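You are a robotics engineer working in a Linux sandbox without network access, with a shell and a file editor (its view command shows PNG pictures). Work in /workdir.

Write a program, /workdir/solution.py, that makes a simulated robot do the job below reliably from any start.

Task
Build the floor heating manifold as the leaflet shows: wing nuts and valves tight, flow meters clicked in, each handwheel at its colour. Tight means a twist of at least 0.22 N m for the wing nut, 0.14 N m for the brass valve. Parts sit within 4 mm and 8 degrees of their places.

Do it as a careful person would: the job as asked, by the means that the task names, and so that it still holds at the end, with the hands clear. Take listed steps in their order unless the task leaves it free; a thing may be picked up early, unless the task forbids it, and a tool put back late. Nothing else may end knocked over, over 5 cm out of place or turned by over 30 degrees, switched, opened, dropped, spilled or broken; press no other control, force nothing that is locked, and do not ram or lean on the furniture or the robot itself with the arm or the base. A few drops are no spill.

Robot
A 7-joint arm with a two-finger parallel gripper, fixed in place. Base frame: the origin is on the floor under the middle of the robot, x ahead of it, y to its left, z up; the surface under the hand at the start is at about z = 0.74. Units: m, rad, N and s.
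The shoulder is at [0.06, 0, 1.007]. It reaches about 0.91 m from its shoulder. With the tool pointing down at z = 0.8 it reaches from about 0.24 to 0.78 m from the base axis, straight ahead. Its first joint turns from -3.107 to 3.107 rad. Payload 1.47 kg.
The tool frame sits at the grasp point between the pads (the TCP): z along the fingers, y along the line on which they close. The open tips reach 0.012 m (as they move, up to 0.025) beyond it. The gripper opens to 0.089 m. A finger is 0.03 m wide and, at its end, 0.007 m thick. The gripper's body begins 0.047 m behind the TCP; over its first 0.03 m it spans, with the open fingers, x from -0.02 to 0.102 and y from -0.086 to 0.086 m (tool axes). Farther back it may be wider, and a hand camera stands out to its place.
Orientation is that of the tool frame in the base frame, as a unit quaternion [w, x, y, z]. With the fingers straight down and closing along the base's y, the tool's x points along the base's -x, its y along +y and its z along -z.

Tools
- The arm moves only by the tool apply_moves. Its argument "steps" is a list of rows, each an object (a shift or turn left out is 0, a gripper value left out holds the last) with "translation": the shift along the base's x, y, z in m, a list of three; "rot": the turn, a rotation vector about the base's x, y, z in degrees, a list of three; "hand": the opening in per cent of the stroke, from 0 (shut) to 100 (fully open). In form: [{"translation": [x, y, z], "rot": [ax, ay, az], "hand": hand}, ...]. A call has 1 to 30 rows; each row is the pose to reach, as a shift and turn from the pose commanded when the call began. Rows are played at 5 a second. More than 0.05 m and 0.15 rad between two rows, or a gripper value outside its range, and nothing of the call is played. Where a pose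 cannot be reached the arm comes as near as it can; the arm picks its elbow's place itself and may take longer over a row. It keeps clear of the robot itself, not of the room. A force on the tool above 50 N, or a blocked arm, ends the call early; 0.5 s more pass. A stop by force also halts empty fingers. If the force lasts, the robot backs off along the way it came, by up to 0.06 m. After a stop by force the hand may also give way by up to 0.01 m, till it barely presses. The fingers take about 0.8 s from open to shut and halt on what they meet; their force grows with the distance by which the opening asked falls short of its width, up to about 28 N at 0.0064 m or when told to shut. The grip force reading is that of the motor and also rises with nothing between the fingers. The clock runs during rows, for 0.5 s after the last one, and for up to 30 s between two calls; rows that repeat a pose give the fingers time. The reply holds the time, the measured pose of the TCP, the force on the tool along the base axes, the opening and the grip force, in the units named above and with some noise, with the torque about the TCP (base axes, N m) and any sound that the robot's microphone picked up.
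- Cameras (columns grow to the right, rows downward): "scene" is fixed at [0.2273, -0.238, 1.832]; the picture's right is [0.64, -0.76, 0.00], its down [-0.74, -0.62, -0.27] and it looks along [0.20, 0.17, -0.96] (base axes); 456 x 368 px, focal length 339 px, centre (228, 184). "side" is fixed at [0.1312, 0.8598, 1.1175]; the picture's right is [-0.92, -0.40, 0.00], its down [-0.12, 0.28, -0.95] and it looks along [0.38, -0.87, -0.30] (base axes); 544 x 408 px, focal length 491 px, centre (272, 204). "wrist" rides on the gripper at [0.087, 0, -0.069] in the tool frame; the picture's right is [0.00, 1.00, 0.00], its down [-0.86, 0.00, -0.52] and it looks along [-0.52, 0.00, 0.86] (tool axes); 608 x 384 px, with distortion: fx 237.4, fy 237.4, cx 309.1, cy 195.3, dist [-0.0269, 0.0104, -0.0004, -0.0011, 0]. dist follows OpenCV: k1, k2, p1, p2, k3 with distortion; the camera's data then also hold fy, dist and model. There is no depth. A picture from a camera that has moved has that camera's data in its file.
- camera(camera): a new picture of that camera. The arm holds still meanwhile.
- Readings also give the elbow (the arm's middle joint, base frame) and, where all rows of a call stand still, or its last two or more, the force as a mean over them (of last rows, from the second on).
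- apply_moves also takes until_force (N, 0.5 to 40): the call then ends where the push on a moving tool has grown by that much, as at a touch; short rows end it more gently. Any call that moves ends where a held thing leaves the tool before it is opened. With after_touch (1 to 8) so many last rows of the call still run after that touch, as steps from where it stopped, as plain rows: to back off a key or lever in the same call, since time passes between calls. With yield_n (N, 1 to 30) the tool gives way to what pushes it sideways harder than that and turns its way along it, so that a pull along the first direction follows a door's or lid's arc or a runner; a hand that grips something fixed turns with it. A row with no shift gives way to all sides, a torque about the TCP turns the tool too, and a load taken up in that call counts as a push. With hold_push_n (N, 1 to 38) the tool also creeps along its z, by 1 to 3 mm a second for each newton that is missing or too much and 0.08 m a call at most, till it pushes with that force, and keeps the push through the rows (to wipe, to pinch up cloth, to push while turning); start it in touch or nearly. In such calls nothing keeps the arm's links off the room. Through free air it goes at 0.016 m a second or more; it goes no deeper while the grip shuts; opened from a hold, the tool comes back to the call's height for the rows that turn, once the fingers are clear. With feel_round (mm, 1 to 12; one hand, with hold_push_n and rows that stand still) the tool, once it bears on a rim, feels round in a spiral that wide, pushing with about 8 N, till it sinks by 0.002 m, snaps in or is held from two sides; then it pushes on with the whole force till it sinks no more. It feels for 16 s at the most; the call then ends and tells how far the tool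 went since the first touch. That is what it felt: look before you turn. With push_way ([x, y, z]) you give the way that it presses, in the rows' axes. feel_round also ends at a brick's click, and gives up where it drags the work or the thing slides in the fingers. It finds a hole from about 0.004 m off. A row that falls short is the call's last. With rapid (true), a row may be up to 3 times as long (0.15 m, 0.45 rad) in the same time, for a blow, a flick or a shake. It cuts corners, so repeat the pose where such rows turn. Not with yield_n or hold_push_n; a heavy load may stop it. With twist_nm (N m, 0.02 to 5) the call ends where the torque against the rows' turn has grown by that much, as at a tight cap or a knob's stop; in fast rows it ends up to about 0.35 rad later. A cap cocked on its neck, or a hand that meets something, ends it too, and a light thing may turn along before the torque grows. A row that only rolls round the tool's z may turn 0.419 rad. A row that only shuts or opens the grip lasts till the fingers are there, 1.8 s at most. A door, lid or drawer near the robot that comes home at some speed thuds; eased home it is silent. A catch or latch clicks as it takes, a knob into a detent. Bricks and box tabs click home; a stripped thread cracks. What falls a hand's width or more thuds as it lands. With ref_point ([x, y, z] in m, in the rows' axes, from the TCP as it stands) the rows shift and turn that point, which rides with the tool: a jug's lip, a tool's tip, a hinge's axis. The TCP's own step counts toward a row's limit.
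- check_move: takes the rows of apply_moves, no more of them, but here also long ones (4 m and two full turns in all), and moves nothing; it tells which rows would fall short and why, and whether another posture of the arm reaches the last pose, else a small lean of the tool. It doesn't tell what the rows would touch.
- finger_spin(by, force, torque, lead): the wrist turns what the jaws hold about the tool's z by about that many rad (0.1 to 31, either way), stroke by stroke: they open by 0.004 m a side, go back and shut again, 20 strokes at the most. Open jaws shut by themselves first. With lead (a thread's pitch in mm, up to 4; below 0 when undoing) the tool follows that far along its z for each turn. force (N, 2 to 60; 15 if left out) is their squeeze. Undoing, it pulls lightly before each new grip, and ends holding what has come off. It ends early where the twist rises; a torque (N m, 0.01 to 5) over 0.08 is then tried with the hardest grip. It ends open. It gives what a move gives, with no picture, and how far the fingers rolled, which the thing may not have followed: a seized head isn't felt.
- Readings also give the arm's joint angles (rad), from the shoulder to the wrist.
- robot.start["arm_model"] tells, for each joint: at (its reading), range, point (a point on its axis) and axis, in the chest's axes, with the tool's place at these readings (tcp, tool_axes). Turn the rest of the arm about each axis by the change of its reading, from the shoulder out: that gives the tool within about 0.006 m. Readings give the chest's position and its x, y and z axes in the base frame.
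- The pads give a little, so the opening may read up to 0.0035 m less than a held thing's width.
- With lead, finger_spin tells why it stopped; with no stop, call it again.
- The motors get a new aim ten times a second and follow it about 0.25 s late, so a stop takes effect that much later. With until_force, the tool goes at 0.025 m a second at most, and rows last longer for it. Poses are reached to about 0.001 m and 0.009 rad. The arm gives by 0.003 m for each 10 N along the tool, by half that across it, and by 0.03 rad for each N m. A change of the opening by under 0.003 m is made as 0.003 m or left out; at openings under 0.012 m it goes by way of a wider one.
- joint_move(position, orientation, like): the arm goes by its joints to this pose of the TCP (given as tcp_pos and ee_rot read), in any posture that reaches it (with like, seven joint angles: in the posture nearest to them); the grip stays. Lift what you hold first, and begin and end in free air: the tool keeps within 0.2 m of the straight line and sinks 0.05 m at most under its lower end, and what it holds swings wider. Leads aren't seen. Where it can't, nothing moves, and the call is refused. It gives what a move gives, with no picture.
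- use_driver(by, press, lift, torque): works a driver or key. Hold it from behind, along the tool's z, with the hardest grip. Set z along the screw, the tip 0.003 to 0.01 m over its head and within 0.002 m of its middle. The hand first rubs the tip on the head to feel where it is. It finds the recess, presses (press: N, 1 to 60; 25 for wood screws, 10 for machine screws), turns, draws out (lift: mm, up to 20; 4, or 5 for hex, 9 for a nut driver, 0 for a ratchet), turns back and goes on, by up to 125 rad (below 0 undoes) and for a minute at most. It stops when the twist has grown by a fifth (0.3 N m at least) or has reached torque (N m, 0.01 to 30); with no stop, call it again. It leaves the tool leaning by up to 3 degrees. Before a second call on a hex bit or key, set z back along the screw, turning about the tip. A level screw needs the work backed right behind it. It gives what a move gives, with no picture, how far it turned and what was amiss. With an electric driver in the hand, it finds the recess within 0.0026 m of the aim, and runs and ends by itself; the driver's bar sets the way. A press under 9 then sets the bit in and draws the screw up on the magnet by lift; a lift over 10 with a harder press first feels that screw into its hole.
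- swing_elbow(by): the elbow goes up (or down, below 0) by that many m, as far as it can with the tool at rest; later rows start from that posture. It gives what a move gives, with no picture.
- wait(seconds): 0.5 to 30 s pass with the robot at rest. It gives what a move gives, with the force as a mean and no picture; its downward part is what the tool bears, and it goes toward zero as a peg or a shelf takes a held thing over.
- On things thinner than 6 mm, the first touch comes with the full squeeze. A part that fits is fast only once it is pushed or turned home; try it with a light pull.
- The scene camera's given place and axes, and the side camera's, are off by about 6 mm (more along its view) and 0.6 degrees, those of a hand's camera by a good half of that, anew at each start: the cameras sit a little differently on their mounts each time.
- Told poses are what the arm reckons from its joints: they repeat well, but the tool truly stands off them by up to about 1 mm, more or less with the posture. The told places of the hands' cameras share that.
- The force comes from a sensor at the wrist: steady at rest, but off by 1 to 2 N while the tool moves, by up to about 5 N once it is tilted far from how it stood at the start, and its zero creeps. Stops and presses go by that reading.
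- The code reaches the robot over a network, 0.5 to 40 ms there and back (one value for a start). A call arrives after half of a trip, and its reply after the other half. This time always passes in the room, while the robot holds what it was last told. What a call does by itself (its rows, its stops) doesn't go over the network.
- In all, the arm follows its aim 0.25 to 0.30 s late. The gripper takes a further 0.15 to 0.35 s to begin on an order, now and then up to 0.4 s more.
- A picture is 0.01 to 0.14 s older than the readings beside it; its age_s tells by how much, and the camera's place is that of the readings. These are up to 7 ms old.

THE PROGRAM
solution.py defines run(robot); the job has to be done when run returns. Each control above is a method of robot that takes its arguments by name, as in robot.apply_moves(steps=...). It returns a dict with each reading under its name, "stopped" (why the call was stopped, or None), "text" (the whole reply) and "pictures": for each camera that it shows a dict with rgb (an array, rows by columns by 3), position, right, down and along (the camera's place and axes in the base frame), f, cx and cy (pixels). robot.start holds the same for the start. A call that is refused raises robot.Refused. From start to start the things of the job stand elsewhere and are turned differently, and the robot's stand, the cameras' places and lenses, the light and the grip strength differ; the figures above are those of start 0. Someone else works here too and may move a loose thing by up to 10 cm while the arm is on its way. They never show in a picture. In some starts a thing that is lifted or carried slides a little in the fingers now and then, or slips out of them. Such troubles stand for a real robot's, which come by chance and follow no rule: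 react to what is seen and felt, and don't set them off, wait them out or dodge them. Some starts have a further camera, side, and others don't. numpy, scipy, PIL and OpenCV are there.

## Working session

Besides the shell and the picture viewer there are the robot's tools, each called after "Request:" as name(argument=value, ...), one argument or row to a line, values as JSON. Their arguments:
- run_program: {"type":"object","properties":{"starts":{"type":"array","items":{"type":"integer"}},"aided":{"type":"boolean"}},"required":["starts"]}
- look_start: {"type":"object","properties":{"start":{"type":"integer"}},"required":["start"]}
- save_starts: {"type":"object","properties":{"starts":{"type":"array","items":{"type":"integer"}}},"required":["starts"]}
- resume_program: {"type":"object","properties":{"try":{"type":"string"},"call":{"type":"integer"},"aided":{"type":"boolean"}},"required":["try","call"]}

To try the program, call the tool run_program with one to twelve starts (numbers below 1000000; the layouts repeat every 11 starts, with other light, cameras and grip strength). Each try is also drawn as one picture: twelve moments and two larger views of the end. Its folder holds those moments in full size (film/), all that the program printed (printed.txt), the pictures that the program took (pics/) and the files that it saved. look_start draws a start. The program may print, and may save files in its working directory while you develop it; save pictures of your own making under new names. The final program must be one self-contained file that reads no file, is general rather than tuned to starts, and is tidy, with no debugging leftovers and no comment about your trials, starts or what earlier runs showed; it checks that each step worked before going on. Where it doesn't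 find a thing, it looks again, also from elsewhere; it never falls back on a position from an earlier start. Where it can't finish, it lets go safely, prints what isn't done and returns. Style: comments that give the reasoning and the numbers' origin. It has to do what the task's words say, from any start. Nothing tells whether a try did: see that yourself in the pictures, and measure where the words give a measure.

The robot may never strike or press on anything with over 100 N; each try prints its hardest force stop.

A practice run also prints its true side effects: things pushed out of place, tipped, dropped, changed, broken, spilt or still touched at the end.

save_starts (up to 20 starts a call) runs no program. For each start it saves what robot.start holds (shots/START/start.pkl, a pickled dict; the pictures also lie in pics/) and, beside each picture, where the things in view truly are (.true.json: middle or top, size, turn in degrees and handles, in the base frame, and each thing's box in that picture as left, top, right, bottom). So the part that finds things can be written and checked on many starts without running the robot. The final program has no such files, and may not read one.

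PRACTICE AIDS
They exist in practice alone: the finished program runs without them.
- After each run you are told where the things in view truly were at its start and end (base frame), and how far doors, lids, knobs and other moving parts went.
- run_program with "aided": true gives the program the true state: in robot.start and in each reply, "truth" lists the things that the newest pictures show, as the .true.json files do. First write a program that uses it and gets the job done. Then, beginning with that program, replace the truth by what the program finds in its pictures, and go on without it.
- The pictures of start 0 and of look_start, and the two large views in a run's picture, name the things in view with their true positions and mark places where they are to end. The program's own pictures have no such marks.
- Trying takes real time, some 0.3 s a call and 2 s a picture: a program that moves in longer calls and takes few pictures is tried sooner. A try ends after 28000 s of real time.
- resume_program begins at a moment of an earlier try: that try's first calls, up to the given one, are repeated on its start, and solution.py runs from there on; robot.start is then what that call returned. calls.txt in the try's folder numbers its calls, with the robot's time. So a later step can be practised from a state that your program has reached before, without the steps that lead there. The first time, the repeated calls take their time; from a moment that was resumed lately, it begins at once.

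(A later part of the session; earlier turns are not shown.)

```bash
cd /workdir; cat src/i_job.py
```

```text
# ---------------------------------------------------------------- the job

# Heights in mm: of each part's origin over the table once it is built in, and how far above that it first touches.
SEATED = {"bar": 51, "strap": 68, "nut": 74, "meter": 70.5, "valve": 70, "wheel": 96}
ENTRY = {"bar": 12, "strap": 14, "nut": 8, "meter": 6.5, "valve": 7, "wheel": 12}
PITCH = {"nut": 1.25, "valve": 1.5}
TIGHT = {"nut": 0.22, "valve": 0.14}
FIRM = 36  # N: push fits take up to 35, and the robot stops at 50
# Where a part is tried next if it does not go in: rings 1.3 mm apart, about the play of the ports and holes.
OFFSETS = [0 * Z] + [turn(Z * (a + 15 * r) * DEG) @ X * 1.3 * r * MM for r in (1, 2) for a in range(0, 360, 60)]


class Job:
    """Builds the manifold in the leaflet's order."""

    def __init__(self, robot):
        self.arm = Arm(robot)
        self.bench = Bench(self.arm)
        self.planner = Planner(self.bench)
        self.taken_from = None  # the held part's pose before it was lifted
        self.in_doubt = False  # something went wrong, and the bench has not been looked at since
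        self.balked = False  # the held part did not meet the table where it should
        self.regripped = False  # the seat in question has been tried before, with another grip

    def build(self):
        bench = self.bench
        bench.take_stock()
        red, blue = [self.install(kind, bench.board @ Pose(p=Y * y * MM))
                     for kind, y in (("red bar", BAR_ROW), ("blue bar", -BAR_ROW))]
        for kind, x in product(("strap", "nut"), STUDS):
            self.install(kind, bench.board @ Pose(p=X * x * MM))
        for kind, bar in ("meter", red), ("valve", blue):
            self.measure(bar)
            parts = [self.install(kind, bar.pose @ Pose(p=X * x * MM), bar) for x in STATIONS]
        for colour, valve in zip(bench.colours, parts):
            self.install(f"{colour} wheel", valve.pose, valve)

    def install(self, kind, place, base=None):
        """Brings a part of this kind to its seat over the place. Whatever goes wrong, it looks again and retries.

        The base is the part that it goes into or onto."""
        bench = self.bench
        seat = Pose(place.R, np.r_[place.p[:2], bench.table + SEATED[family(kind)] * MM])
        patience, self.regripped = 20, False
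        while patience > 0:
            things = []
            try:
                if self.in_doubt:
                    self.let_go()
                    bench.search(kind, self.arm.pose.p)
                    self.in_doubt = False
                things = [t for t in bench.things if t.kind == kind and t.loose]
                self.advance(things, seat, base)
            except (Trouble, self.arm.robot.Refused) as trouble:
                print(f"{kind}: {trouble}; looking again")
                self.in_doubt = True
            for thing in things:
                if not thing.loose:
                    return thing
            patience -= 1 if things else 5  # searching the whole bench in vain is not worth many repeats
        raise Hopeless(f"a {kind} could not be built in")

    def advance(self, things, seat, base):
        """Takes the most convenient of these parts one move nearer to the seat, or clears the way to one of them."""
        bench, planner, crowd = self.bench, self.planner, self.bench.neighbours(things)
        plan = planner.best(things, seat) or planner.pull(things) or planner.shove(things)
        plan = plan or planner.best(crowd, seat) or planner.shove(things, crowd)
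        if plan is None:
            bench.forget(things)  # they may have been mismeasured
            raise Trouble("none is in reach")
        if isinstance(plan, Sweep):
            return self.sweep(*plan)
        plan = self.pick(plan, seat)
        if plan and plan.purpose == "build" and plan.thing in things:
            self.fasten(seat, base)
        if bench.held:
            self.put_down(["lay"] if plan.purpose == "lay" else ["stand", "lay"])
            if plan.thing.is_long and plan.purpose == "lay":  # it rolls on into its next rest
                bench.forget([plan.thing])
                bench.search(plan.thing.kind, plan.thing.middle)

    # ------------------------------------------------------------ fetching

    def sweep(self, thing, start, shift, opening):
        """Slides a part over the table, and looks where it has come to rest."""
        arm, bench = self.arm, self.bench
        bench.failures.append((thing.middle, start.R))
        arm.fingers(opening)
        bench.travel(start.back(HOVER))
        arm.reach(start, 0.7 * MM, pace=5 * MM, until_force=6)
        if opening:
            arm.fingers(0)
        arm.step(shift, pace=5 * MM, until_force=15)
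        if opening:
            arm.fingers(opening)
        else:
            arm.step(-0.1 * shift)
        arm.reach(arm.pose.back(HOVER))
        bench.forget([thing])
        bench.search(thing.kind, thing.middle + shift)

    def pick(self, plan, seat):
        """Takes the part up after a last look at it from close by; returns the plan as it then stands, if any."""
        arm, bench, thing = self.arm, self.bench, plan.thing
        tool = thing.pose @ plan.grasp.tool
        bench.failures.append((thing.middle, tool.R))  # struck out again once the part is in the air
        arm.fingers(plan.grasp.opening)
        bench.travel(tool.back(HOVER))
        if not bench.confirm(thing):
            bench.forget([thing])
            raise Trouble("it is not where it was")
        bench.failures.pop()
        plan = self.planner.best([thing], seat)
        if plan is None:
            return None
        tool, grasp, self.taken_from = thing.pose @ plan.grasp.tool, plan.grasp, thing.pose
        bench.failures.append((thing.middle, tool.R))
        if abs(arm.opening - grasp.opening) > 2 * MM:
            arm.fingers(grasp.opening)
        if norm(turn_vector(tool.R @ arm.pose.R.T)) > 0.3:
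            bench.travel(tool.back(HOVER))
        arm.reach(tool.back(30 * MM), 1.2 * MM)
        try:
            arm.reach(tool, 0.8 * MM, pace=5 * MM, until_force=6)
        except Trouble:
            if norm(arm.pose.p - tool.p) > 3 * MM:  # nearer than that, the tips have only met the table
                raise
        arm.fingers(0)
        # The pads centre the part between them; what the hand is off in the other two directions stays.
        off = tool.inv()(arm.pose.p) * [1, 0, 1]
        bench.held, bench.grasp = thing, grasp._replace(tool=grasp.tool @ Pose(p=off))
        if not self.holds() or bench.grasp_is_off() or arm.step(Z * 25 * MM, pace=8 * MM) or not self.holds():
            if arm.opening > 2 * MM:
                arm.step(Z * (tool.p[2] - arm.pose.p[2]), pace=2 * MM, until_force=3)
                self.release(grasp.opening)
            bench.forget([thing])
            raise Trouble("it is not in the fingers as it should be")
        bench.failures.pop()
        return plan

    def holds(self):
        """The opening reads up to 3.5 mm less than the width, and a hexagon may turn from its corners to its flats."""
        return -5 * MM < self.arm.opening - self.bench.grasp.width < 4 * MM

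    def put_down(self, purposes):
        """Sets the held part on the table; it is lowered till it touches."""
        arm, bench, thing = self.arm, self.bench, self.bench.held
        bench.load_has_slid()
        for _ in range(3):
            goal = self.planner.resting_place(purposes) or self.taken_from
            bench.travel((goal @ bench.grasp.tool).shifted(Z * 28 * MM))
            if arm.opening < 2 * MM:
                raise Trouble("it has slipped out")
            if not bench.load_has_slid():
                break
        touched = arm.step(-Z * 40 * MM, pace=2 * MM, until_force=3)
        # A part slides by up to 6 mm in the fingers; a touch much earlier than that is on something else.
        # A strap that comes down on its end turns in the pads without a push worth the name.
        # If it goes the same way on another spot, it is the part that hangs askew, and it is let go all the same.
        early = self.holds() and (arm.pose @ bench.grasp.tool.inv()).p[2] > goal.p[2] + 14 * MM
        self.balked = not self.balked and (early if touched else not thing.is_long)
        if self.balked:
            bench.failures.append((goal.p, arm.pose.R))
            raise Trouble("the spot is not free")
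        # What leans a little settles on its foot.
        thing.pose = arm.pose @ bench.grasp.tool.inv()
        R = turn(Z * heading(goal.R[:, 0])) if thing.upright else goal.R
        drop = (thing.shape.corners @ R[2]).min() - (thing.shape.corners @ goal.R[2]).min()
        self.release(bench.grasp.opening, Pose(R, np.r_[thing.pose.p[:2], goal.p[2] - drop]))

    def release(self, opening, pose=None):
        """Opens the fingers and draws them back along their length. The pose is the one that the part then takes."""
        arm, bench = self.arm, self.bench
        bench.held.pose, bench.held = pose or arm.pose @ bench.grasp.tool.inv(), None
        arm.fingers(opening)
        arm.reach(arm.pose.back(45 * MM).shifted(Z * 5 * MM), pace=12 * MM)

    def let_go(self):
        """Frees the hand after something went wrong; what it still holds is put down, or left where it sticks."""
        arm, bench = self.arm, self.bench
        if bench.held and arm.opening < 2 * MM:
            bench.forget([bench.held])
            bench.held = None
        arm.raise_elbow()
        if not bench.held:
            arm.step(-arm.pose.R[:, 2] * 30 * MM, pace=10 * MM)
        elif arm.step(Z * 25 * MM, pace=3 * MM, until_force=10):
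            self.release(bench.grasp.opening)
        else:
            self.put_down(["stand", "lay"])

    # ------------------------------------------------------------ fastening

    def measure(self, bar):
        """The ports' places follow from the bar's, which has some play in its saddles."""
        views = [view for x in (-0.05, 0.05) for view in
                 self.bench.gaze(bar.pose((x, 0, 0)), [(0, -25, 0.2), (70 * np.sign(x), -10, 0.2)])]
        for size in 1, 0.3:
            fit(bar, views, self.bench.others(bar), size * on_table(2 * MM, 0.01))

    def fasten(self, seat, base):
        """Builds the held part in; if it does not go, it is still in the hand afterwards.

        It may have slid down in the fingers on the way, so its height is felt rather than reckoned.
        If it misses all round the inner ring it has more likely slid aside, so the outer ring waits for a new grip."""
        arm, bench, thing = self.arm, self.bench, self.bench.held
        kind, self.planner.obstacles = family(thing.kind), bench.obstacles()
        goal = self.planner.seat_for(thing, bench.grasp, seat)
        if goal is None:
            return
        tool, above = goal @ bench.grasp.tool, Z * (ENTRY[kind] + 9) * MM
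        bench.travel(tool.shifted(above + Z * 12 * MM))
        if base:
            arm.reach(tool.shifted(above), MM)
            tool = tool.shifted(bench.drift(base, bench.look()))
        offsets, self.regripped = OFFSETS if self.regripped else OFFSETS[:7], True
        for offset in offsets:
            if not self.holds():
                raise Trouble("it is not in the fingers as it should be")
            arm.reach(tool.shifted(offset + above), 0.6 * MM)
            if self.engage(kind, tool.p[2]):
                return self.finish(thing, kind, goal, tool)
            arm.step(Z * ((tool.p + above)[2] - arm.pose.p[2]), pace=3 * MM)
        arm.step(Z * 20 * MM, pace=5 * MM)

    def finish(self, thing, kind, goal, tool):
        """Makes the engaged part fast and lets go of it. It stays loose until it is known to sit right."""
        arm, bench = self.arm, self.bench
        if kind in PITCH:
            self.tighten(kind, tool)
        thing.loose = kind in ("bar", "strap", "wheel")
        yaw = heading((arm.pose @ bench.grasp.tool.inv()).R[:, 0])
        self.release(bench.grasp.width + 12 * MM, Pose(turn(Z * yaw), goal.p))
        if kind == "wheel":
            self.press_home(thing)
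        elif thing.loose:
            if not bench.confirm(thing):
                raise Trouble("it is not to be seen in its place")
            # The task allows 4 mm and 8 degrees; the picture is good to 1 mm and 1 degree.
            thing.loose = norm(thing.pose.p - goal.p) > 3 * MM or norm(turn_vector(thing.pose.R @ goal.R.T)) > 5 * DEG

    def press(self, force, height):
        """Pushes down with this force on what should stop the hand at this height; then takes the load off.

        The arm gives way by 0.55 mm for each newton. At 7 mm a second the stop comes some 4 N late."""
        arm = self.arm
        arm.step(Z * (height - 2 * MM - arm.pose.p[2]), pace=1.4 * MM, until_force=2)
        aim = height - (4 + 0.6 * force) * MM
        stopped, text = arm.step(Z * (aim - arm.pose.p[2]), pace=1.4 * MM, until_force=force), arm.text
        if not stopped:
            arm.step(Z * (arm.pose.p[2] - aim))
        return text

    def engage(self, kind, height):
        """Tries the held part on its seat, where the hand would stand at this height. Tells whether it went in."""
        if kind in PITCH:
            return self.start_thread()
        if kind == "meter":
            return "snap" in self.press(FIRM, height)
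        # The 9 N are a bar's weight and a light push; a wheel is pushed as hard as the pads can be trusted to hold.
        self.press(18 if kind == "wheel" else 9, height)
        return self.arm.pose.p[2] < height + (ENTRY[kind] - 3.5) * MM

    def press_home(self, wheel):
        """A wheel can slip in the pads before it is home, so the shut fingertips press on it and feel its height."""
        arm = self.arm
        arm.fingers(0)
        top = Pose(arm.pose.R, wheel.pose(Z * 22 * MM)).back(fingertip(0))
        arm.reach(top.back(14 * MM), MM)
        self.press(FIRM, top.p[2])
        wheel.loose = abs(arm.pose.p[2] - top.p[2]) > 2.5 * MM
        arm.reach(top.back(30 * MM))
        if wheel.loose:
            raise Trouble("it does not sit on its valve")

    def start_thread(self):
        """Turns the part under a light push; a thread that has caught then holds against a pull."""
        arm = self.arm
        arm.step(-Z * 17 * MM, pace=MM, until_force=2)
        arm.step(spin=-Z * (2.6 - arm.joints[6]), hold_push_n=4)
        arm.step(Z * 4.5 * MM, pace=1.5 * MM)
        if arm.force[2] < -2.5:
            arm.step(-Z * 2.7 * MM)
            return True
        arm.step(Z * 4 * MM)
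        arm.step(spin=Z * (arm.joints[6] + 2.1))
        return False

    def tighten(self, kind, tool):
        """Half turns, after which both the wings and the hexagon lie in the pads as before.

        Once the twist rises, it goes on in small steps to twice what is asked, as the reading includes friction."""
        arm = self.arm
        for _ in range(20):
            arm.fingers(0.052 if kind == "nut" else 0.036)
            too_high = arm.pose.p[2] - tool.p[2] - (ENTRY[kind] - 1) * MM  # the part had slid down in the fingers
            if too_high > MM:
                arm.step(-Z * too_high, pace=2 * MM, until_force=5)
            arm.step(spin=Z * np.pi)
            arm.fingers(0)
            if arm.opening < self.bench.grasp.width - 5 * MM:
                raise Trouble("it has come off the thread")
            if arm.step(-Z * PITCH[kind] * MM / 2, -Z * np.pi, twist_nm=TIGHT[kind]):
                for _ in range(24):
                    if arm.joints[6] > 2.9:
                        break
                    arm.step(spin=-Z * 2 * DEG)
                    if arm.torque[2] > 2 * TIGHT[kind]:
                        return
        raise Hopeless(f"a {kind} does not get tight")

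    # ------------------------------------------------------------ ending

    def stand_clear(self):
        """Puts down what the hand may still hold, and lifts the hand well away from everything."""
        arm, bench = self.arm, self.bench
        for _ in range(3):
            try:
                if bench.held:
                    self.let_go()
                return arm.reach(bench.raised(arm.pose, 0.25)[0] or arm.pose)
            except (Trouble, self.arm.robot.Refused) as trouble:
                print(f"The hand is not clear yet: {trouble}.")

    def undone(self):
        done = [thing.kind for thing in self.bench.things if not thing.loose]
        return [f"{count - done.count(kind)} x {kind}" for kind, count in PARTS.items()
                if kind != "rack" and done.count(kind) < count]


def run(robot):
    job = Job(robot)
    try:
        job.build()
    except Exception as trouble:  # whatever it is, the hand must not be left holding or touching anything
        print(f"Giving up: {trouble}.")
    job.stand_clear()
    print(f"Not built in: {', '.join(job.undone())}." if job.undone() else "The manifold is complete.")
```

```bash
cd /workdir; cat src/g_bench.py
```

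```text
# ---------------------------------------------------------------- the bench

# The hand camera in the tool's frame, as the robot's data give it; it looks straight down at a tilt of -31 degrees.
CAMERA = Pose(np.array([[0, 1, 0], [-0.856, 0, -0.517], [-0.517, 0, 0.856]]).T, (0.087, 0, -0.069))
PARTS = {"rack": 1, "red bar": 1, "blue bar": 1, "strap": 2, **{f"{name} wheel": 1 for name in WHEEL_COLOURS},
         "meter": 4, "valve": 4, "nut": 2}
# The least score that counts as a find: plain bright shapes match better than glass and gleaming metal do.
LEAST = {"rack": 0.8, "bar": 0.58, "strap": 0.8, "wheel": 0.72, "meter": 0.52, "valve": 0.46, "nut": 0.55}
# A part that has fallen may lie on the bars, 68 mm up; a bar also in or on the saddles, a strap with its lips
# hanging down. A nut up there could not be told from the steel under it.
PERCHES = {"bar": (32, 45, 68), "strap": (59, 68), "nut": ()}
# From 0.36 m up the camera sees 0.9 x 0.4 m, so these places round the board cover the bench with a wide overlap.
SURVEY = [(-0.33, 0, 0), (0, -0.12, 0), (0.3, -0.12, 0), (0.36, 0.05, 0), (0.15, 0.12, 0)]


class Bench:
    """What stands on the table, as the hand camera has seen it, and safe ways through it."""

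    def __init__(self, arm):
        self.arm, self.kinematics = arm, arm.kinematics
        self.table, self.mount, self.table_colour = 0.74, Pose(), None
        self.board, self.colours = None, None  # its pose, and the colour that the label at each station calls for
        self.places, self.margins = None, None  # spots on the table, and how far each is from its edge
        self.things, self.held, self.grasp = [], None, None
        self.failures = []  # where a part was and how the hand stood in each try that went wrong

    def others(self, thing):
        return [t for t in self.things if t is not thing]

    def neighbours(self, things):
        """The other loose parts within a hand's width of these."""
        return [t for t in self.things if t.loose and t.kind != "rack" and t not in things
                and any(norm(t.middle - other.middle) < t.shape.radius + 60 * MM for other in things)]

    def obstacles(self, but=None):
        return Obstacles(self.table, self.others(but or self.held))

    def inward(self, point):
        return heading(self.kinematics.points[0] - point)

    def range_of(self, points):
        return norm((points - self.kinematics.points[0])[..., :2], axis=-1)

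    # ------------------------------------------------------------ moving

    def room(self, obstacles, joints):
        """The clearance of arm, hand and load from the things, and the height of hand and load over the table."""
        tool, points, _ = self.kinematics.forward(joints)
        solids = [(hand(self.arm.opening), tool)]
        if self.held:
            solids.append((self.held.shape, tool @ self.grasp.tool.inv()))
        return (min(obstacles.arm_gap(points), *(obstacles.gap(*solid) for solid in solids)),
                min(obstacles.height(*solid) for solid in solids))

    def raised(self, pose, height):
        """The pose lifted to this height, and drawn in if it is out of reach there; with its joint angles."""
        postures = [self.arm.joints, None] if pose is self.arm.pose else [None]
        if pose is self.arm.pose and pose.p[2] > self.table + height:
            return pose, self.arm.joints
        inward = turn(Z * self.inward(pose.p)) @ X
        for draw, posture in product(range(0, 200, 25), postures):
            lifted = pose.shifted(Z * max(0, self.table + height - pose.p[2]) + inward * draw * MM)
            joints = self.kinematics.solve(lifted, posture)
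            if joints is not None:
                return lifted, joints
        return None, None

    def way(self, target):
        """The lowest way up and over to the pose that clears everything: where it leaves, and its joint angles.

        75 mm over the table also clears loose parts that have been moved since they were seen."""
        obstacles = self.obstacles()
        for height in 0.11, 0.14, 0.17, 0.2, 0.24, 0.29, 0.35:
            (leave, first), (arrive, last) = self.raised(self.arm.pose, height), self.raised(target, height)
            if leave and arrive:
                path = np.linspace(first, last, 3 + 2 * int(np.abs(last - first).max() / 0.2))
                if all(gap > 22 * MM and over > 75 * MM for gap, over in (self.room(obstacles, q) for q in path)):
                    return leave, path
        return None

    def travel(self, target):
        way = self.way(target)
        if way is None:
            raise Trouble("there is no clear way")
        self.arm.reach(way[0])
        self.arm.swing(way[1])
        self.arm.reach(target, pace=15 * MM)

    # ------------------------------------------------------------ looking

    def look(self):
        picture = self.arm.robot.camera(camera="wrist")["pictures"]["wrist"]
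        view = View(picture, self.mount, self.arm.pose, self.arm.opening)
        if self.held:
            self.held.pose = self.arm.pose @ self.grasp.tool.inv()
        return view if self.table_colour is None else read_picture(view, self.table_colour)

    def gaze(self, point, sides, count=None):
        """Views of the point from the first count of these sides that the arm can take.

        A side is the camera's azimuth (0: looking at the robot), the hand's tilt and the distance."""
        views, obstacles = [], self.obstacles()
        for azimuth, tilt, distance in sides:
            R = tool_axes(self.inward(point) + azimuth * DEG, tilt * DEG)
            pose = Pose(R, point - R @ CAMERA(Z * distance))
            joints = self.kinematics.solve(pose)
            if len(views) != count and joints is not None and min(self.room(obstacles, joints)) > 25 * MM:
                try:
                    self.travel(pose)
                    views.append(self.look())
                except Trouble:
                    pass
        return views

    def survey(self, azimuth=0):
        sides = [(azimuth, -31, 0.36), (azimuth, -20, 0.33), (0, -31, 0.36), (180 - 30, 0, 0.36)]
        return [view for place in SURVEY for view in self.gaze(self.board(place), sides, 1)]

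    def find_board(self):
        wrist, scene = (View(self.arm.robot.start["pictures"][camera], Pose()) for camera in ("wrist", "scene"))
        board = spot_board(wrist, self.table) or spot_board(scene, self.table)
        for distance, azimuth in product((0.5, 0.65), (40, 0, 80, -40, -80)):
            if board is None:
                # From 0.45 m the fingers stay above the leaflet, wherever that stands.
                for view in self.gaze(turn(Z * azimuth * DEG) @ X * distance + Z * self.table, [(0, -20, 0.45)]):
                    board = spot_board(view, self.table)
        if board is None:
            raise Hopeless("the board is not in sight")
        return board

    def measure_board(self):
        """Measures the board and the camera's mount. Returns the close views of the board and those of the bench."""
        sides = [(0, -31, 0.3), (0, 0, 0.24), (-70, -5, 0.22), (-135, -20, 0.26), (70, -5, 0.22), (135, -20, 0.26)]
        for aside in 0, 25, -25:
            close = self.gaze(self.board((0, -0.02, BOARD_TOP * MM)), np.add(sides, (aside, 0, 0)))
            wide = self.survey(aside)
            fitted = min(len(close), len(wide)) > 2 and calibrate(close + wide[1::3], self.board)
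            if fitted:
                self.board, self.mount = fitted
                return close, wide
        raise Hopeless("the board cannot be measured")

    def take_stock(self):
        """Finds and measures the board, reads its colour labels and finds all parts."""
        self.board = self.find_board()
        for view in self.gaze(self.board.p, [(0, -31, 0.36)]):
            self.board = spot_board(view, self.table) or self.board
        # Until the leaflet has been seen, the hand keeps out of the whole space behind the board.
        self.things = [Thing("board", self.board, False)]
        self.things += [Thing("leaflet", self.board @ Pose(p=(x, 0.19, 0)), False) for x in (-0.2, 0.2)]
        close, wide = self.measure_board()
        self.table, self.things[0].pose = self.board.p[2], self.board
        beside = self.board(np.array(list(product(np.r_[-500:-190:10, 190:500:10], range(-150, 150, 10), [0]))) * MM)
        colours = []
        for view in wide:
            view.camera = view.told @ self.mount
            colours.append(view.sample(log_colour(view.rgb), beside[None])[0][view.shows(beside)])
        self.table_colour = np.median(np.vstack(colours), 0)[:2]
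        for view in close + wide:
            read_picture(view, self.table_colour)
        self.colours = self.read_labels(close)
        self.things[1:] = Search(wide, self.board, self.things[:1]).leaflet() or self.things[1:]
        self.update(wide)
        if self.missing():
            self.update(wide + self.survey(60))
        self.places, self.margins = Search(wide, self.board, self.things).table_top()

    def read_labels(self, views):
        """The colour of the label before each station."""
        patches = np.array([[(x + d, y, BOARD_TOP) for d in range(-16, 17, 2)] for x, y, *_ in LABELS[2:]]) * MM
        likeness = {name: sum(view.sample(view.looks[colour], self.board(patches)).mean(1) for view in views)
                    for name, colour in WHEEL_COLOURS.items()}
        return max(permutations(likeness), key=lambda names: sum(likeness[name][i] for i, name in enumerate(names)))

    def missing(self):
        counts = {kind: count - sum(t.kind == kind for t in self.things) for kind, count in PARTS.items()}
        return {kind: count for kind, count in counts.items() if count}

    def forget(self, things):
        self.things[:] = [t for t in self.things if t not in things]

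    def update(self, views):
        """Forgets the loose things that these views do not show in their places, and finds those that are missing."""
        search = Search(views, self.board, self.things)
        for thing in [t for t in self.things if t.loose]:
            solid = [t for t in self.others(thing) if t.kind != "rack" or not search.in_rack(thing)]
            score, seen = self.locate(thing, search.best_views(thing), solid, on_table(1.5 * MM, 0.03))
            if seen > 0.7 and score < 0.6 * LEAST[family(thing.kind)]:
                self.forget([thing])
        for kind, count in self.missing().items():
            found = search.find(kind, count, LEAST[family(kind)])
            self.things += sorted(found, key=lambda t: 0.05 * len(self.failed(t)) - t.merit)[:count]

    def find_perched(self, kind, views):
        """Looks for a part that has fallen on top of what is built. Its steel and brass mislead, so this comes last."""
        found, built = [], self.obstacles()
        for level in PERCHES.get(family(kind), (68,)):
            found += Search(views, self.board, self.things, level * MM).find(kind, 1, LEAST[family(kind)])
        found = [t for t in found if built.gap(t.shape, t.pose) < 4 * MM and not self.failed(t)]
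        self.things += sorted(found, key=lambda t: -t.score)[:1]

    def find_tumbled(self, kind, views, visited):
        """Looks from close by at three more of the likeliest spots for a small part that has come to rest askew."""
        search, enough = Search(views, self.board, self.things), len(visited) + 3
        for pose in chain(*zip(*(search.guesses(kind, rest, period, 14) for rest, period in RESTS[family(kind)]))):
            spot = pose(SHAPES[kind].middle)
            if not search.is_off_table(spot) and all(norm(spot - other) > 25 * MM for other in visited):
                visited.append(spot)
                close = self.gaze(spot, [(azimuth, -10, 0.2) for azimuth in (0, 80, -80, 150, -150, 40, -40)], 3)
                found = Search(close, self.board, self.things).tumbled(kind, spot) if len(close) > 1 else []
                self.things += [t for t in found if t.score > LEAST[family(kind)]]
                if kind not in self.missing() or len(visited) == enough:
                    return

    def failed(self, thing):
        """The hand's attitudes in the tries that went wrong at this thing's place."""
        return [R for place, R in self.failures if norm(place - thing.middle) < 15 * MM]

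    def search(self, kind, near):
        """Looks for a part: round the place where it was last, then over the whole bench, then from other sides."""
        sides = [(0, -31, 0.3), (70, -10, 0.28), (-70, -10, 0.28), (150, 0, 0.3), (-150, 0, 0.3), (150, 15, 0.36),
                 (-150, 15, 0.36), (160, 25, 0.4)]
        self.arm.fingers(STROKE)
        views, visited = self.gaze(np.r_[near[:2], self.table], sides, 3), []
        for azimuth in None, 0, 60, -60:
            if azimuth is not None:
                views += self.survey(azimuth)
            self.update(views)
            if azimuth is not None and kind in self.missing() and not SHAPES[kind].is_long:
                self.find_tumbled(kind, views, visited)
            if azimuth is not None and kind in self.missing():
                self.find_perched(kind, views)
            if kind not in self.missing():
                return

    def locate(self, thing, views, others, freedom):
        """Measures a part near its known place. Strap and bars match fairly well even when moved along their length."""
        if thing.is_long:
            fit(thing, views, others, freedom)
            scan(thing, views, others, thing.length, 0.1)
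        fit(thing, views, others, freedom, tries=90)
        return fit(thing, views, others, 0.4 * freedom, tries=90)

    def confirm(self, thing):
        """Measures a part from where the hand stands. Tells whether it is there."""
        view, others = self.look(), [t for t in self.others(thing) if t.kind != "rack"]
        angle = min(0.15, 3 * MM / thing.shape.radius)
        if thing.upright:
            angle = {"valve": 0.3, "meter": 0, "wheel": 0}.get(family(thing.kind), angle)
        freedom, rolls = on_table(3 * MM, angle), thing.kind == "nut" and abs(thing.pose.R[2, 2]) < 0.6
        if rolls:
            freedom = np.vstack([freedom, np.r_[0.2 * thing.pose.R[:, 2], 0, 0, 0]])
        score, seen = self.locate(thing, [view], others, freedom)
        if rolls:
            axis = thing.pose.R[:, 2]
            wings = unit(np.cross(Z, axis))
            thing.pose = Pose(np.array([wings, np.cross(axis, wings), axis]).T, thing.pose.p)
        # From afar, some level parts pass for lying the other way up or round; from here that can be told.
        kind = family(thing.kind) if abs(thing.pose.R[2, 2]) > 0.95 else None
        if (kind in ("wheel", "bar") and is_bottom_up(thing, view) == thing.upright
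                or kind == "strap" and self.locate(Thing(kind, thing.overturned), [view], others, freedom)[0] > score):
            thing.pose = thing.overturned
            score, seen = self.locate(thing, [view], others, freedom)
        if kind == "bar" and is_end_for_end(thing, view):
            thing.pose = thing.pose.turned(thing.pose.R[:, 2] * np.pi)
            score, seen = self.locate(thing, [view], others, freedom)
        # The fingers shade the part, so it scores less than in the open; bare table scores about 0.
        return score > 0.7 * LEAST[family(thing.kind)] * min(1, seen / 0.6)

    def hold_as(self, seen):
        self.held.pose, self.grasp = seen.pose, self.grasp._replace(tool=seen.pose.inv() @ self.arm.pose)
        return True

    def grasp_is_off(self):
        """Whether the part was moved along the pads between the last look and the grip; the grasp is then set right."""
        view, held, way = self.look(), self.held, unit(np.cross(self.arm.pose.R[:, 1], Z))
        seen, others = Thing(held.kind, held.pose), [t for t in self.others(held) if t.kind != "rack"]
        gain = scan(seen, [view], others, way, np.ptp(held.pose(held.shape.corners) @ way) / 2 + 12 * MM)
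        return gain > 0.12 and norm(seen.middle - held.middle) > 9 * MM and self.hold_as(seen)

    def load_has_slid(self):
        """Whether the held part has clearly slid or turned between the pads; the grasp is then set right.

        A part that has not moved is matched to 2 mm across the line of sight and to 5 degrees, and gains little.
        Strap and bars are too featureless along their length for this, and are never turned over anyway."""
        if self.held.is_long:
            return False
        view, held, axis = self.look(), self.held, self.arm.pose.R[:, 1]
        seen, ray = Thing(held.kind, held.pose), unit(held.middle - view.camera.p)
        freedom = np.array([np.r_[0, 0, 0, np.cross(axis, ray) * 2 * MM], np.r_[0, 0, 0, ray * MM],
                            np.r_[axis * min(0.08, 5 * MM / held.shape.radius), 0, 0, 0]])
        before, _, after = (fit(seen, [view], [], size * freedom, tries=90)[0] for size in (0, 1.5, 0.4))
        slide, tilt = norm(np.cross(seen.middle - held.middle, ray)), norm(turn_vector(seen.pose.R @ held.pose.R.T))
        return after > before + 0.16 and (slide > 2 * MM or tilt > 5 * DEG) and self.hold_as(seen)

    def drift(self, thing, view):
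        """How far a fixed thing seems to have moved, which is what the arm's reckoning is off in this posture."""
        seen = Thing(thing.kind, thing.pose)
        for size in 1, 0.4:
            score, share = fit(seen, [view], self.others(thing), size * on_table(1.2 * MM, 0), tries=90)
        return (seen.pose.p - thing.pose.p) * (score > 0.6 and share > 0.4)
```

```bash
cd /workdir; cat src/h_plan.py
```

```text
# ---------------------------------------------------------------- planning grasps

# A pinch: the point between the pads and the direction in which they close, in the part's frame; the width there,
# and how far the fingertips may pass that point (mm); whether the part can be built in by it.
Pinch = namedtuple("Pinch", "middle closing width depths builds")


def round_about(height, width, depths, builds, angles=range(0, 180, 15)):
    return [Pinch(Z * height, turn(Z * a * DEG) @ X, width, depths, builds) for a in angles]


ANY_DEPTH = (9, 7, 5, 3.5)
PINCHES = {
    # A bar that has rolled is taken by whichever flats, port or corners then face sideways.
    "bar": [Pinch(Z * 7, Y, 34, (10, 7, 4, 1), True), Pinch(Z * -7, Y, 34, (4, 1), False),
            *(Pinch(X * x + Y * 7 + Z * 4.25, Z, 42.5, (7, 4), False) for x in (-25, 25)),
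            *(Pinch(X * x - Y * 7 + Z * 4.25, Z, 42.5, (7, 4), False) for x in (-25, 25)),
            Pinch(0 * Z, unit(Y + Z), 46, (5, 3.5), False)],
    # A strap on its edge is taken by its faces, one on its back with the fingertips down on the table.
    "strap": [*(Pinch(Z * 2.5 + Y * y, X, 22, (6,), y == 0) for y in (0, -25, 25, -50, 50)),
              *(Pinch(Z * 2.5 + X * x, Z, 5, (4, 2), False) for x in (-7, 7)),
              *(Pinch(Z * 2.5 + Y * y, X, 22, (0, -1.5), False) for y in (-25, 25))],
    "nut": [Pinch(Z * 5.5, Y, 16, (3.5,), True), Pinch(Z * 15.5, X, 42, (8.2, 5), False),
            Pinch(Z * 10.5, Z, 21, ANY_DEPTH, False)],
    # Held by its glass, a meter bears with its collar on the fingertips and cannot slip under the push.
    "meter": [*round_about(34, 15.5, (6,), True), *round_about(20.5, 25, ANY_DEPTH, False),
              Pinch(Z * 28.5, Z, 57, ANY_DEPTH, False)],
    "valve": [*round_about(14.5, 23.4, (5, 3.5), True, (30, 90, 150)),
              *round_about(14.5, 27, ANY_DEPTH, False, (0, 60, 120)), Pinch(Z * 19, Z, 38, ANY_DEPTH, False)],
    # Only a pinch near its foot leaves the fingers room to tip over a wheel that stands on its head.
    "wheel": [*round_about(13, 30, ANY_DEPTH, True), *round_about(6, 30, ANY_DEPTH, False, (0, 45, 90, 135)),
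              Pinch(Z * 11, Z, 22, ANY_DEPTH, False)],
}
# How far a part may lean when it is let go: a third of the angle at which it would topple from its foot.
LEAN = {"meter": 6, "valve": 9, "nut": 18, "wheel": 15, "strap": 0, "bar": 0}
HOVER = 55 * MM

Grasp = namedtuple("Grasp", "tool width opening")  # the tool's pose in the part's frame
Plan = namedtuple("Plan", "cost thing grasp purpose")  # the purpose is to build, to stand or to lay the part
Sweep = namedtuple("Sweep", "thing start shift opening")  # an opening of 0 pushes the part, any other grips it


class Planner:
    """Chooses the next part and grasp: into its seat at once, or to a free spot where a better grasp can follow.

    A lying part is taken from the side and stood up; one that is hemmed in or far off is first laid nearer."""

    def __init__(self, bench):
        self.bench, self.kinematics = bench, bench.kinematics
        self.obstacles = None  # the surroundings of the part in question

    def strain(self, tool):
        """What it costs that a pose is near the arm's limits: infinite where it is out of reach."""
        q = self.kinematics.solve(tool)
        if q is None:
            return np.inf
        # Arm swung far round, elbow stretched or folded, forearm twisted, wrist straight or bent back, hand wound up.
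        excess = [abs(q[0]) - 1.55, 0.8 - q[3], q[3] - 2.9, abs(q[4]) - 1.8, 0.3 - q[5], abs(q[6]) - 2.7]
        return 4 * np.maximum(0, excess).sum()

    def options(self, thing):
        """Each way to point the fingers at each pinch whose pads would be about level: its cost and its purpose.

        Each further regrasp costs 10, more than any awkwardness."""
        kind, failed = family(thing.kind), self.bench.failed(thing)
        for pinch, sign in product(PINCHES[kind], (1, -1)):
            y = sign * thing.pose.R @ pinch.closing
            z = unit(y * y[2] - Z + 1e-9 * X)
            level = abs(y[2]) < np.sin((48 if kind == "bar" else 33) * DEG)
            for tilt in np.arange(-50, 51, 5) * DEG if level else ():
                R = turn(y * tilt) @ np.array([np.cross(y, z), y, z]).T
                slant = np.arccos(np.clip(-R[:, 2] @ thing.pose.R[:, 2], -1, 1))
                cost = abs(tilt) + 4 * abs(y[2]) + abs(wrap(heading(-R[:, 0]) - self.bench.inward(thing.middle))) / 8
                cost += norm(pinch.middle[:2]) / 25 + 2 * sum(norm(turn_vector(R @ F.T)) < 0.3 for F in failed)
                if pinch.builds and slant < (50 if kind in ("bar", "strap") else 2.6) * DEG:
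                    yield cost, thing, "build", pinch, R
                if len(pinch.depths) > 1 or thing.upright:
                    if slant < 92 * DEG and max(pinch.depths) > 0:
                        yield cost + 10, thing, "stand", pinch, R
                    if not thing.upright:
                        yield cost + 20, thing, "lay", pinch, R

    def best(self, things, seat):
        """The cheapest plan for one of these parts, or None."""
        surroundings, best = {thing: self.bench.obstacles(thing) for thing in things}, None
        for cost, thing, purpose, pinch, R in sorted(chain(*map(self.options, things)), key=lambda option: option[0]):
            if best and cost > best.cost - 0.3:
                break
            self.obstacles = surroundings[thing]
            grasps = list(islice(self.grasps(thing, pinch, R, purpose), 4))
            if grasps:
                extra, grasp, attitude = min(grasps, key=lambda g: g[0])
                tool = thing.pose @ grasp.tool
                cost += extra + sum(map(self.strain, (tool, tool.back(HOVER), tool.shifted(Z * 25 * MM))))
                if cost < (best.cost if best else np.inf) and self.fits(tool, grasp.width, 0):
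                    goal = self.spot_for(thing, grasp, attitude) if attitude else self.seat_for(thing, grasp, seat)
                    best = Plan(cost, thing, grasp, purpose) if goal else best
        return best

    def grasps(self, thing, pinch, R, purpose):
        """The places of the pinch on the pads, and the openings, with which the hand fits in; the surest first."""
        middle, width, near = thing.pose(pinch.middle * MM), pinch.width * MM, None
        places = [(abs(shift) / 8 + (max(pinch.depths) - depth) / (1 if thing.kind == "nut" else 5), shift, depth)
                  for shift, depth in product((0,) if purpose == "build" else (0, -3, 3, -6, 6, -9, 9), pinch.depths)]
        for cost, shift, depth in sorted(places):
            tool = Pose(R, middle - R @ (shift * MM, 0, fingertip(width) - depth * MM))
            floor, held = self.obstacles.height(hand(width), tool), thing.pose.inv() @ tool
            # A lying nut may have rolled on its hub till a wing touches the table: there the tips have to brush it.
            brushes = (thing.kind == "nut" and depth > 8 or thing.kind == "strap" and depth <= 0) and floor > -0.5 * MM
            if floor < 1.2 * MM and not brushes:
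                continue
            lean, attitude = (0, None) if purpose == "build" else self.set_down(thing, held, width, purpose)
            if lean is None:
                continue
            if near is None:
                if self.kinematics.solve(tool) is None:
                    return
                near, itself = self.obstacles.around(hand(width + 10 * MM), tool, 20 * MM), Obstacles(0, [thing])
            for play in 7 * MM, 4.5 * MM, 3 * MM:
                opened = hand(width + 2 * play)
                gap = min(near.gap(opened, tool, 5 * MM), near.height(opened, tool) + 2 * MM)
                if gap > (2.5 * MM if play > 3 * MM else 1.2 * MM):
                    gap = min(gap, near.gap(hand(width), tool, 5 * MM),
                              self.obstacles.gap(opened, tool.back(25 * MM), 5 * MM))
                    if gap > 1.2 * MM and itself.gap(hand(width + 3 * MM), tool, MM) > 0.4 * MM:
                        cost += 5 * lean + max(0, 2 - floor / MM) * (not brushes)
                        cost += 4 * MM / gap + 4 * MM / min(play, 5 * MM) - 1.6  # 0 with 5 mm of both
                        yield cost, Grasp(held, width, width + 2 * play), attitude
                    break

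    def set_down(self, thing, held, width, purpose):
        """The part's lean and its attitude on the table, such that the hand stays above the table; or None."""
        if purpose == "lay" and family(thing.kind) == "bar":
            # It is rolled toward upright as far as the hand can lean; 35 degrees take it over to its next rest.
            # Beyond 105 degrees it would have to climb over its outlets, so it goes the other way round.
            roll = wrap(np.arctan2(*thing.pose.R[2, 1:]) + 75 * DEG) - 75 * DEG
            choices = [(left, lying(np.sign(roll) * left / DEG)) for left in np.arange(0, abs(roll) - 35 * DEG, 0.1)]
        elif purpose == "lay" and thing.kind == "strap":
            # From its edge it is tipped past the 45 degrees at which it falls flat; from its back, end over end.
            up = thing.pose.R[2]
            pivots, most = ([X, -X], 70 * DEG) if up[2] < -0.7 else ([unit(np.cross(up, Z) + 1e-9 * X)], 43 * DEG)
            choices = [(left, turn(pivot * left)) for left in np.arange(0, most, 0.05) for pivot in pivots]
        elif purpose == "lay":
            axis, closing = thing.pose.R[:, 2], (thing.pose @ held).R[:, 1]
            pivots = [unit(np.cross(Z, axis))] if abs(axis[2]) < 0.95 else [closing, -closing]  # it may be upside down
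            polar = np.arccos(np.clip(axis[2], -1, 1))
            choices = [(0, turn(pivot * (np.arccos(rest[2, 2]) - polar)) @ thing.pose.R) for pivot in pivots
                       for rest, _ in RESTS[family(thing.kind)] if rest[2, 2] < 0.9 and not thing.upright]
        else:
            pivot = unit(np.cross(Z, held.R[:, 2]) + 1e-9 * X)
            choices = ((lean, turn(pivot * lean)) for lean in np.arange(0, LEAN[family(thing.kind)] + 1, 3) * DEG)
        for lean, R in choices:
            attitude = Pose(R, -Z * (thing.shape.corners @ R[2]).min())
            if all(Obstacles(0).height(hand(width + play), attitude @ held) > 1.2 * MM for play in (0, 12 * MM)):
                return lean, attitude
        return None, None

    def fits(self, tool, opening, margin):
        """Whether arm and hand can stand at this pose."""
        joints = self.kinematics.solve(tool)
        return (joints is not None and self.obstacles.arm_gap(self.kinematics.forward(joints)[1]) > 15 * MM
                and self.obstacles.gap(hand(opening), tool) > margin)

    def seat_for(self, thing, grasp, seat):
        """The seat, turned as the part's symmetry allows. What is to be screwed starts with the wrist wound back."""
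        kind = family(thing.kind)
        goals = [seat.turned(Z * a * DEG) for a in range(0, 360, {"bar": 360, "strap": 180}.get(kind, 20))]
        wanted = self.bench.inward(seat.p) + (120 * DEG if kind in ("nut", "valve") else 0)
        for goal in sorted(goals, key=lambda g: abs(wrap(heading(-(g @ grasp.tool).R[:, 0]) - wanted))):
            tool = goal @ grasp.tool
            strain = self.strain(tool) + self.strain(tool.shifted(Z * HOVER))
            if strain < 2.5 and self.fits(tool, grasp.width + 8 * MM, 0.5 * MM):
                return goal
        return None

    def spot_for(self, thing, grasp, attitude):
        """A pose on the bare table: at an easy reach, with room round it, and not where it could roll off the edge."""
        bench, shoulder, spots = self.bench, self.kinematics.points[0], self.bench.places
        taken = np.vstack([self.obstacles.points[::5]] + [place for place, _ in bench.failures])
        free = cKDTree(taken[:, :2]).query(spots[:, :2])[0] - thing.shape.radius
        least = -0.6 * thing.shape.radius if thing.is_long else 15 * MM  # a long thing needs less than its circle
        reach, swing = bench.range_of(spots), np.abs(heading((spots - shoulder).T))
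        # A part that tips over or falls rolls for up to 0.18 m, and the margins start 0.05 m within the edge.
        worth = np.minimum(free, 0.06) + 0.8 * np.minimum(bench.margins, 0.07 if thing.is_long else 0.13)
        worth -= 0.3 * np.abs(reach - 0.53) + 0.08 * np.maximum(0, swing - 1.1)
        chosen = []
        for k in np.argsort(-worth):
            if len(chosen) < 12 and free[k] > least and all(norm(spots[k] - spot) > 45 * MM for spot in chosen):
                chosen.append(spots[k])
        # The yaw is that of the camera, for a lying part in the grasp that is to stand it up.
        # With the camera looking across the arm, the wrist stays high even where the hand lies low.
        lies = attitude.R[2, 2] < 0.5 and not thing.is_long
        camera = attitude.R[:, 2] if lies else (attitude @ grasp.tool).R[:, 0]
        yaws = np.array([90, -90, 60, -60, 120, -120, 30, -30, 0]) * DEG
        for most, spot, yaw in chain(product((0.05, 0.7), chosen, yaws[:6]), product([0.7], chosen, yaws[6:])):
            goal = Pose(turn(Z * (bench.inward(spot) + yaw - heading(-camera))), spot) @ attitude
            tools = [goal @ grasp.tool, (goal @ grasp.tool).back(HOVER).shifted(Z * 0.03)]
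            tools += [Pose(tool_axes(bench.inward(spot) + yaw, 20 * DEG), spot + Z * 25 * MM)] * int(lies)
            if (self.obstacles.gap(thing.shape, goal) > 12 * MM
                    and all(self.strain(tool) < most and self.fits(tool, grasp.opening, 10 * MM) for tool in tools)
                    and (thing is not bench.held or bench.way(tools[0].shifted(Z * 28 * MM)))):
                return goal
        return None

    def resting_place(self, purposes):
        """Where and how the held part can be put down, by the first of these purposes that its grasp allows."""
        bench, thing = self.bench, self.bench.held
        self.obstacles = bench.obstacles()
        attitudes = [self.set_down(thing, bench.grasp.tool, bench.grasp.width, purpose)[1] for purpose in purposes]
        R = bench.arm.pose.R @ bench.grasp.tool.R.T
        as_it_is = Pose(R, -Z * (thing.shape.corners @ R[2]).min())
        for attitude in filter(None, attitudes + [as_it_is]):
            goal = self.spot_for(thing, bench.grasp, attitude)
            if goal:
                return goal
        return None

    def pull(self, things):
        """A bar whose middle is too far off is gripped near its end and drawn in over the table; or None.

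        Its ports are 50 mm apart, so the pinches of its middle fit 100 mm farther on as well."""
        for bar in (t for t in things if family(t.kind) == "bar" and self.bench.range_of(t.middle) > 0.7):
            self.obstacles, inward = self.bench.obstacles(bar), turn(Z * self.bench.inward(bar.middle)) @ X
            along = np.sign(bar.length @ inward) * bar.length * [1, 1, 0]
            end = Thing(bar.kind, bar.pose.shifted(along * 100 * MM))
            shifts = [way * d * MM for d in (90, 60, 30) for way in (along, unit(along + inward), inward)]
            shifts = [s for s in shifts if all(self.obstacles.gap(bar.shape, bar.pose.shifted(k * s)) > 0
                                               for k in (0.25, 0.5, 0.75, 1))]
            for *_, pinch, R in sorted(self.options(end), key=lambda option: option[0]):
                for (_, grasp, _), shift in product(islice(self.grasps(end, pinch, R, "build"), 1), shifts):
                    tool = end.pose @ grasp.tool
                    tools = tool, tool.back(HOVER), tool.shifted(shift / 2), tool.shifted(shift)
                    if all(self.strain(t) < 1 and self.fits(t, grasp.opening, MM) for t in tools):
                        return Sweep(bar, tool, shift, grasp.opening)
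        return None

    def shove(self, things, crowd=()):
        """Where no grasp fits: a sweep of the shut fingers that brings one of these parts out, or None.

        The tips sweep just over the table, or over the board or the rack where the part lies against one of them.
        The crowd are loose parts that may be pushed along."""
        options, standing = [], [t for t in self.bench.things if t not in crowd]
        surroundings = {t: Obstacles(self.bench.table, [o for o in standing if o is not t]) for t in things}
        for thing, angle in product(things, np.arange(0, 360, 15) * DEG):
            obstacles, way = surroundings[thing], turn(Z * angle) @ X
            rooms = [obstacles.gap(thing.shape, thing.pose.shifted(way * d * MM), 25 * MM) for d in (0, 10, 25, 40)]
            stays_on_table = norm((self.bench.places - thing.middle - way * 0.04)[:, :2], axis=1).min() < 25 * MM
            # Beyond 0.8 m from the shoulder only a steeply tilted hand gets down to the table.
            before, after = self.bench.range_of(np.array([thing.middle, thing.middle + way * 0.04]))
            if min(rooms) > min(rooms[0], 0) - 1.5 * MM and stays_on_table and after < max(0.8, before):
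                nearer = np.cos(angle - self.bench.inward(thing.middle))
                options.append((rooms[-1] + rooms[1] + 5 * MM * nearer, thing, way))
        for _, thing, way in sorted(options, key=lambda option: -option[0]):
            self.obstacles, itself, pushed = surroundings[thing], Obstacles(0, [thing]), Obstacles(0, [thing, *crowd])
            outward = turn(Z * self.bench.inward(thing.middle)) @ Y
            for height, tilt, side in product((2, 13.5, 17.5), (0, 12, 24, 36), (90, -90)):
                R = turn(outward * tilt * DEG) @ tool_axes(heading(way) + side * DEG)
                through = Pose(R, thing.middle).back(fingertip(0))
                through = through.shifted(Z * (height * MM - self.obstacles.height(hand(0), through)))
                run_ups = (through.shifted(-way * d * MM) for d in range(10, 200, 2))
                start = next((tool for tool in run_ups if pushed.gap(hand(0), tool) > 3 * MM), None)
                if start is None or itself.gap(hand(0), start.shifted(way * 25 * MM)) > 0 and crowd:
                    continue
                tools = [start.back(HOVER), start.back(15 * MM)]
                tools += [start.shifted(way * d * MM) for d in (0, 15, 30, 45)]
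                if (itself.gap(hand(0), through) < -2.5 * MM and all(self.fits(tool, 0, 1.5 * MM) for tool in tools)
                        and all(norm(turn_vector(R @ F.T)) > 0.3 for F in self.bench.failed(thing))):
                    return Sweep(thing, start, way * 45 * MM, 0)
        return None
```

```bash
cd /workdir; cat rj.py z_res2.py; ls runs/046_start219 runs/046_start214; cat runs/046_start219/printed.txt; ls runs/046_start219/pics | tail -60 | tr '\n' ' '
```

```text
# views from the pictures of a run without a log
from sol_plain import *
import json,glob
def V(f,mount=Pose(),opening=0.089):
    j=json.load(open(f[:-4]+'.json')); j['rgb']=cv2.imread(f)[...,::-1]
    told=Pose(np.array([j['right'],j['down'],j['along']]).T,j['position'])
    return View(j,mount,told@CAMERA.inv(),opening)
def setup(run,first=1):
    P=sorted(glob.glob(f'runs/{run}/pics/*_wrist.png'),key=lambda p:int(p.split('/')[-1].split('_')[0]))
    Vs=[V(p) for p in P[first:first+12]]
    board=spot_board(Vs[0],0.74); close,wide=Vs[1:7],Vs[7:]
    board,mount=calibrate(close+wide[1::3],board)
    beside = board(np.array(list(product(np.r_[-500:-190:10, 190:500:10], range(-150, 150, 10), [0]))) * MM)
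    colours=[]
    for view in wide:
        view.camera = view.told @ mount
        colours.append(view.sample(log_colour(view.rgb), beside[None])[0][view.shows(beside)])
    return board,mount,np.median(np.vstack(colours), 0)[:2]

# ---- practice only: go on after the bars, stop after the straps
def _build(s):
    b = s.bench
    b.board = Pose(np.array([[0.7089242177082603, 0.7052846613579024, 0.0], [-0.7052846613579024, 0.7089242177082603, 0.0], [0.0, 0.0, 1.0]]), [0.3065357953313519, 0.5040363642496598, 0.740052380186381]); b.mount = Pose(np.array([[0.9999516952446095, -0.009470989442952217, 0.0026282192456407324], [0.009474138589894718, 0.9999544132181697, -0.0011883532661929707], [-0.002616844552344759, 0.001213195976456977, 0.9999958401314035]]), [-0.0039826684470985994, 0.0024064441821416054, -0.0012866583648814204])
    b.table = b.board.p[2]; b.table_colour = np.array([0.1834179013967514, -0.19614535570144653])
    b.things = [Thing("board", b.board, False)] + [Thing("leaflet", b.board @ Pose(p=(x, 0.19, 0)), False) for x in (-0.2, 0.2)]
    bars = [Thing(k, b.board @ Pose(p=(0, y * MM, 0.051)), False) for k, y in (("red bar", BAR_ROW), ("blue bar", -BAR_ROW))]
    b.things += bars
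    s.arm.step(Z * 0.05); s.arm.fingers(STROKE)
    wide = b.survey()
    b.things[1:3] = Search(wide, b.board, b.things[:1]).leaflet()
    b.update(wide); b.places, b.margins = Search(wide, b.board, b.things).table_top()
    for x in STUDS: s.install("strap", b.board @ Pose(p=X * x * MM))
Job.build = _build
runs/046_start214:
calls.txt
film
film.png
pics
printed.txt
solution.py

runs/046_start219:
calls.txt
film
film.png
pics
printed.txt
solution.py
red bar: it is not where it was; looking again
nut: the held thing left the tool; the commanded pose is now the measured one; looking again
nut: it is not in the fingers as it should be; looking again
nut: none is in reach; looking again
nut: none is in reach; looking again
nut: none is in reach; looking again
nut: none is in reach; looking again
nut: none is in reach; looking again
nut: none is in reach; looking again
nut: none is in reach; looking again
nut: none is in reach; looking again
nut: none is in reach; looking again
nut: none is in reach; looking again
nut: none is in reach; looking again
nut: none is in reach; looking again
Giving up: a nut could not be built in.
Not built in: 1 x yellow wheel, 1 x green wheel, 1 x orange wheel, 1 x purple wheel, 4 x meter, 4 x valve, 1 x nut.
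684_wrist.json 684_wrist.png 686_wrist.json 686_wrist.png 688_wrist.json 688_wrist.png 690_wrist.json 690_wrist.png 692_wrist.json 692_wrist.png 694_wrist.json 694_wrist.png 696_wrist.json 696_wrist.png 698_wrist.json 698_wrist.png 700_wrist.json 700_wrist.png 702_wrist.json 702_wrist.png 704_wrist.json 704_wrist.png 706_wrist.json 706_wrist.png 708_wrist.json 708_wrist.png 711_wrist.json 711_wrist.png 713_wrist.json 713_wrist.png 715_wrist.json 715_wrist.png 717_wrist.json 717_wrist.png 719_wrist.json 719_wrist.png 721_wrist.json 721_wrist.png 725_wrist.json 725_wrist.png 727_wrist.json 727_wrist.png 729_wrist.json 729_wrist.png 733_wrist.json 733_wrist.png 735_wrist.json 735_wrist.png 738_wrist.json 738_wrist.png 740_wrist.json 740_wrist.png 742_wrist.json 742_wrist.png 744_wrist.json 744_wrist.png 746_wrist.json 746_wrist.png 748_wrist.json 748_wrist.png 
```

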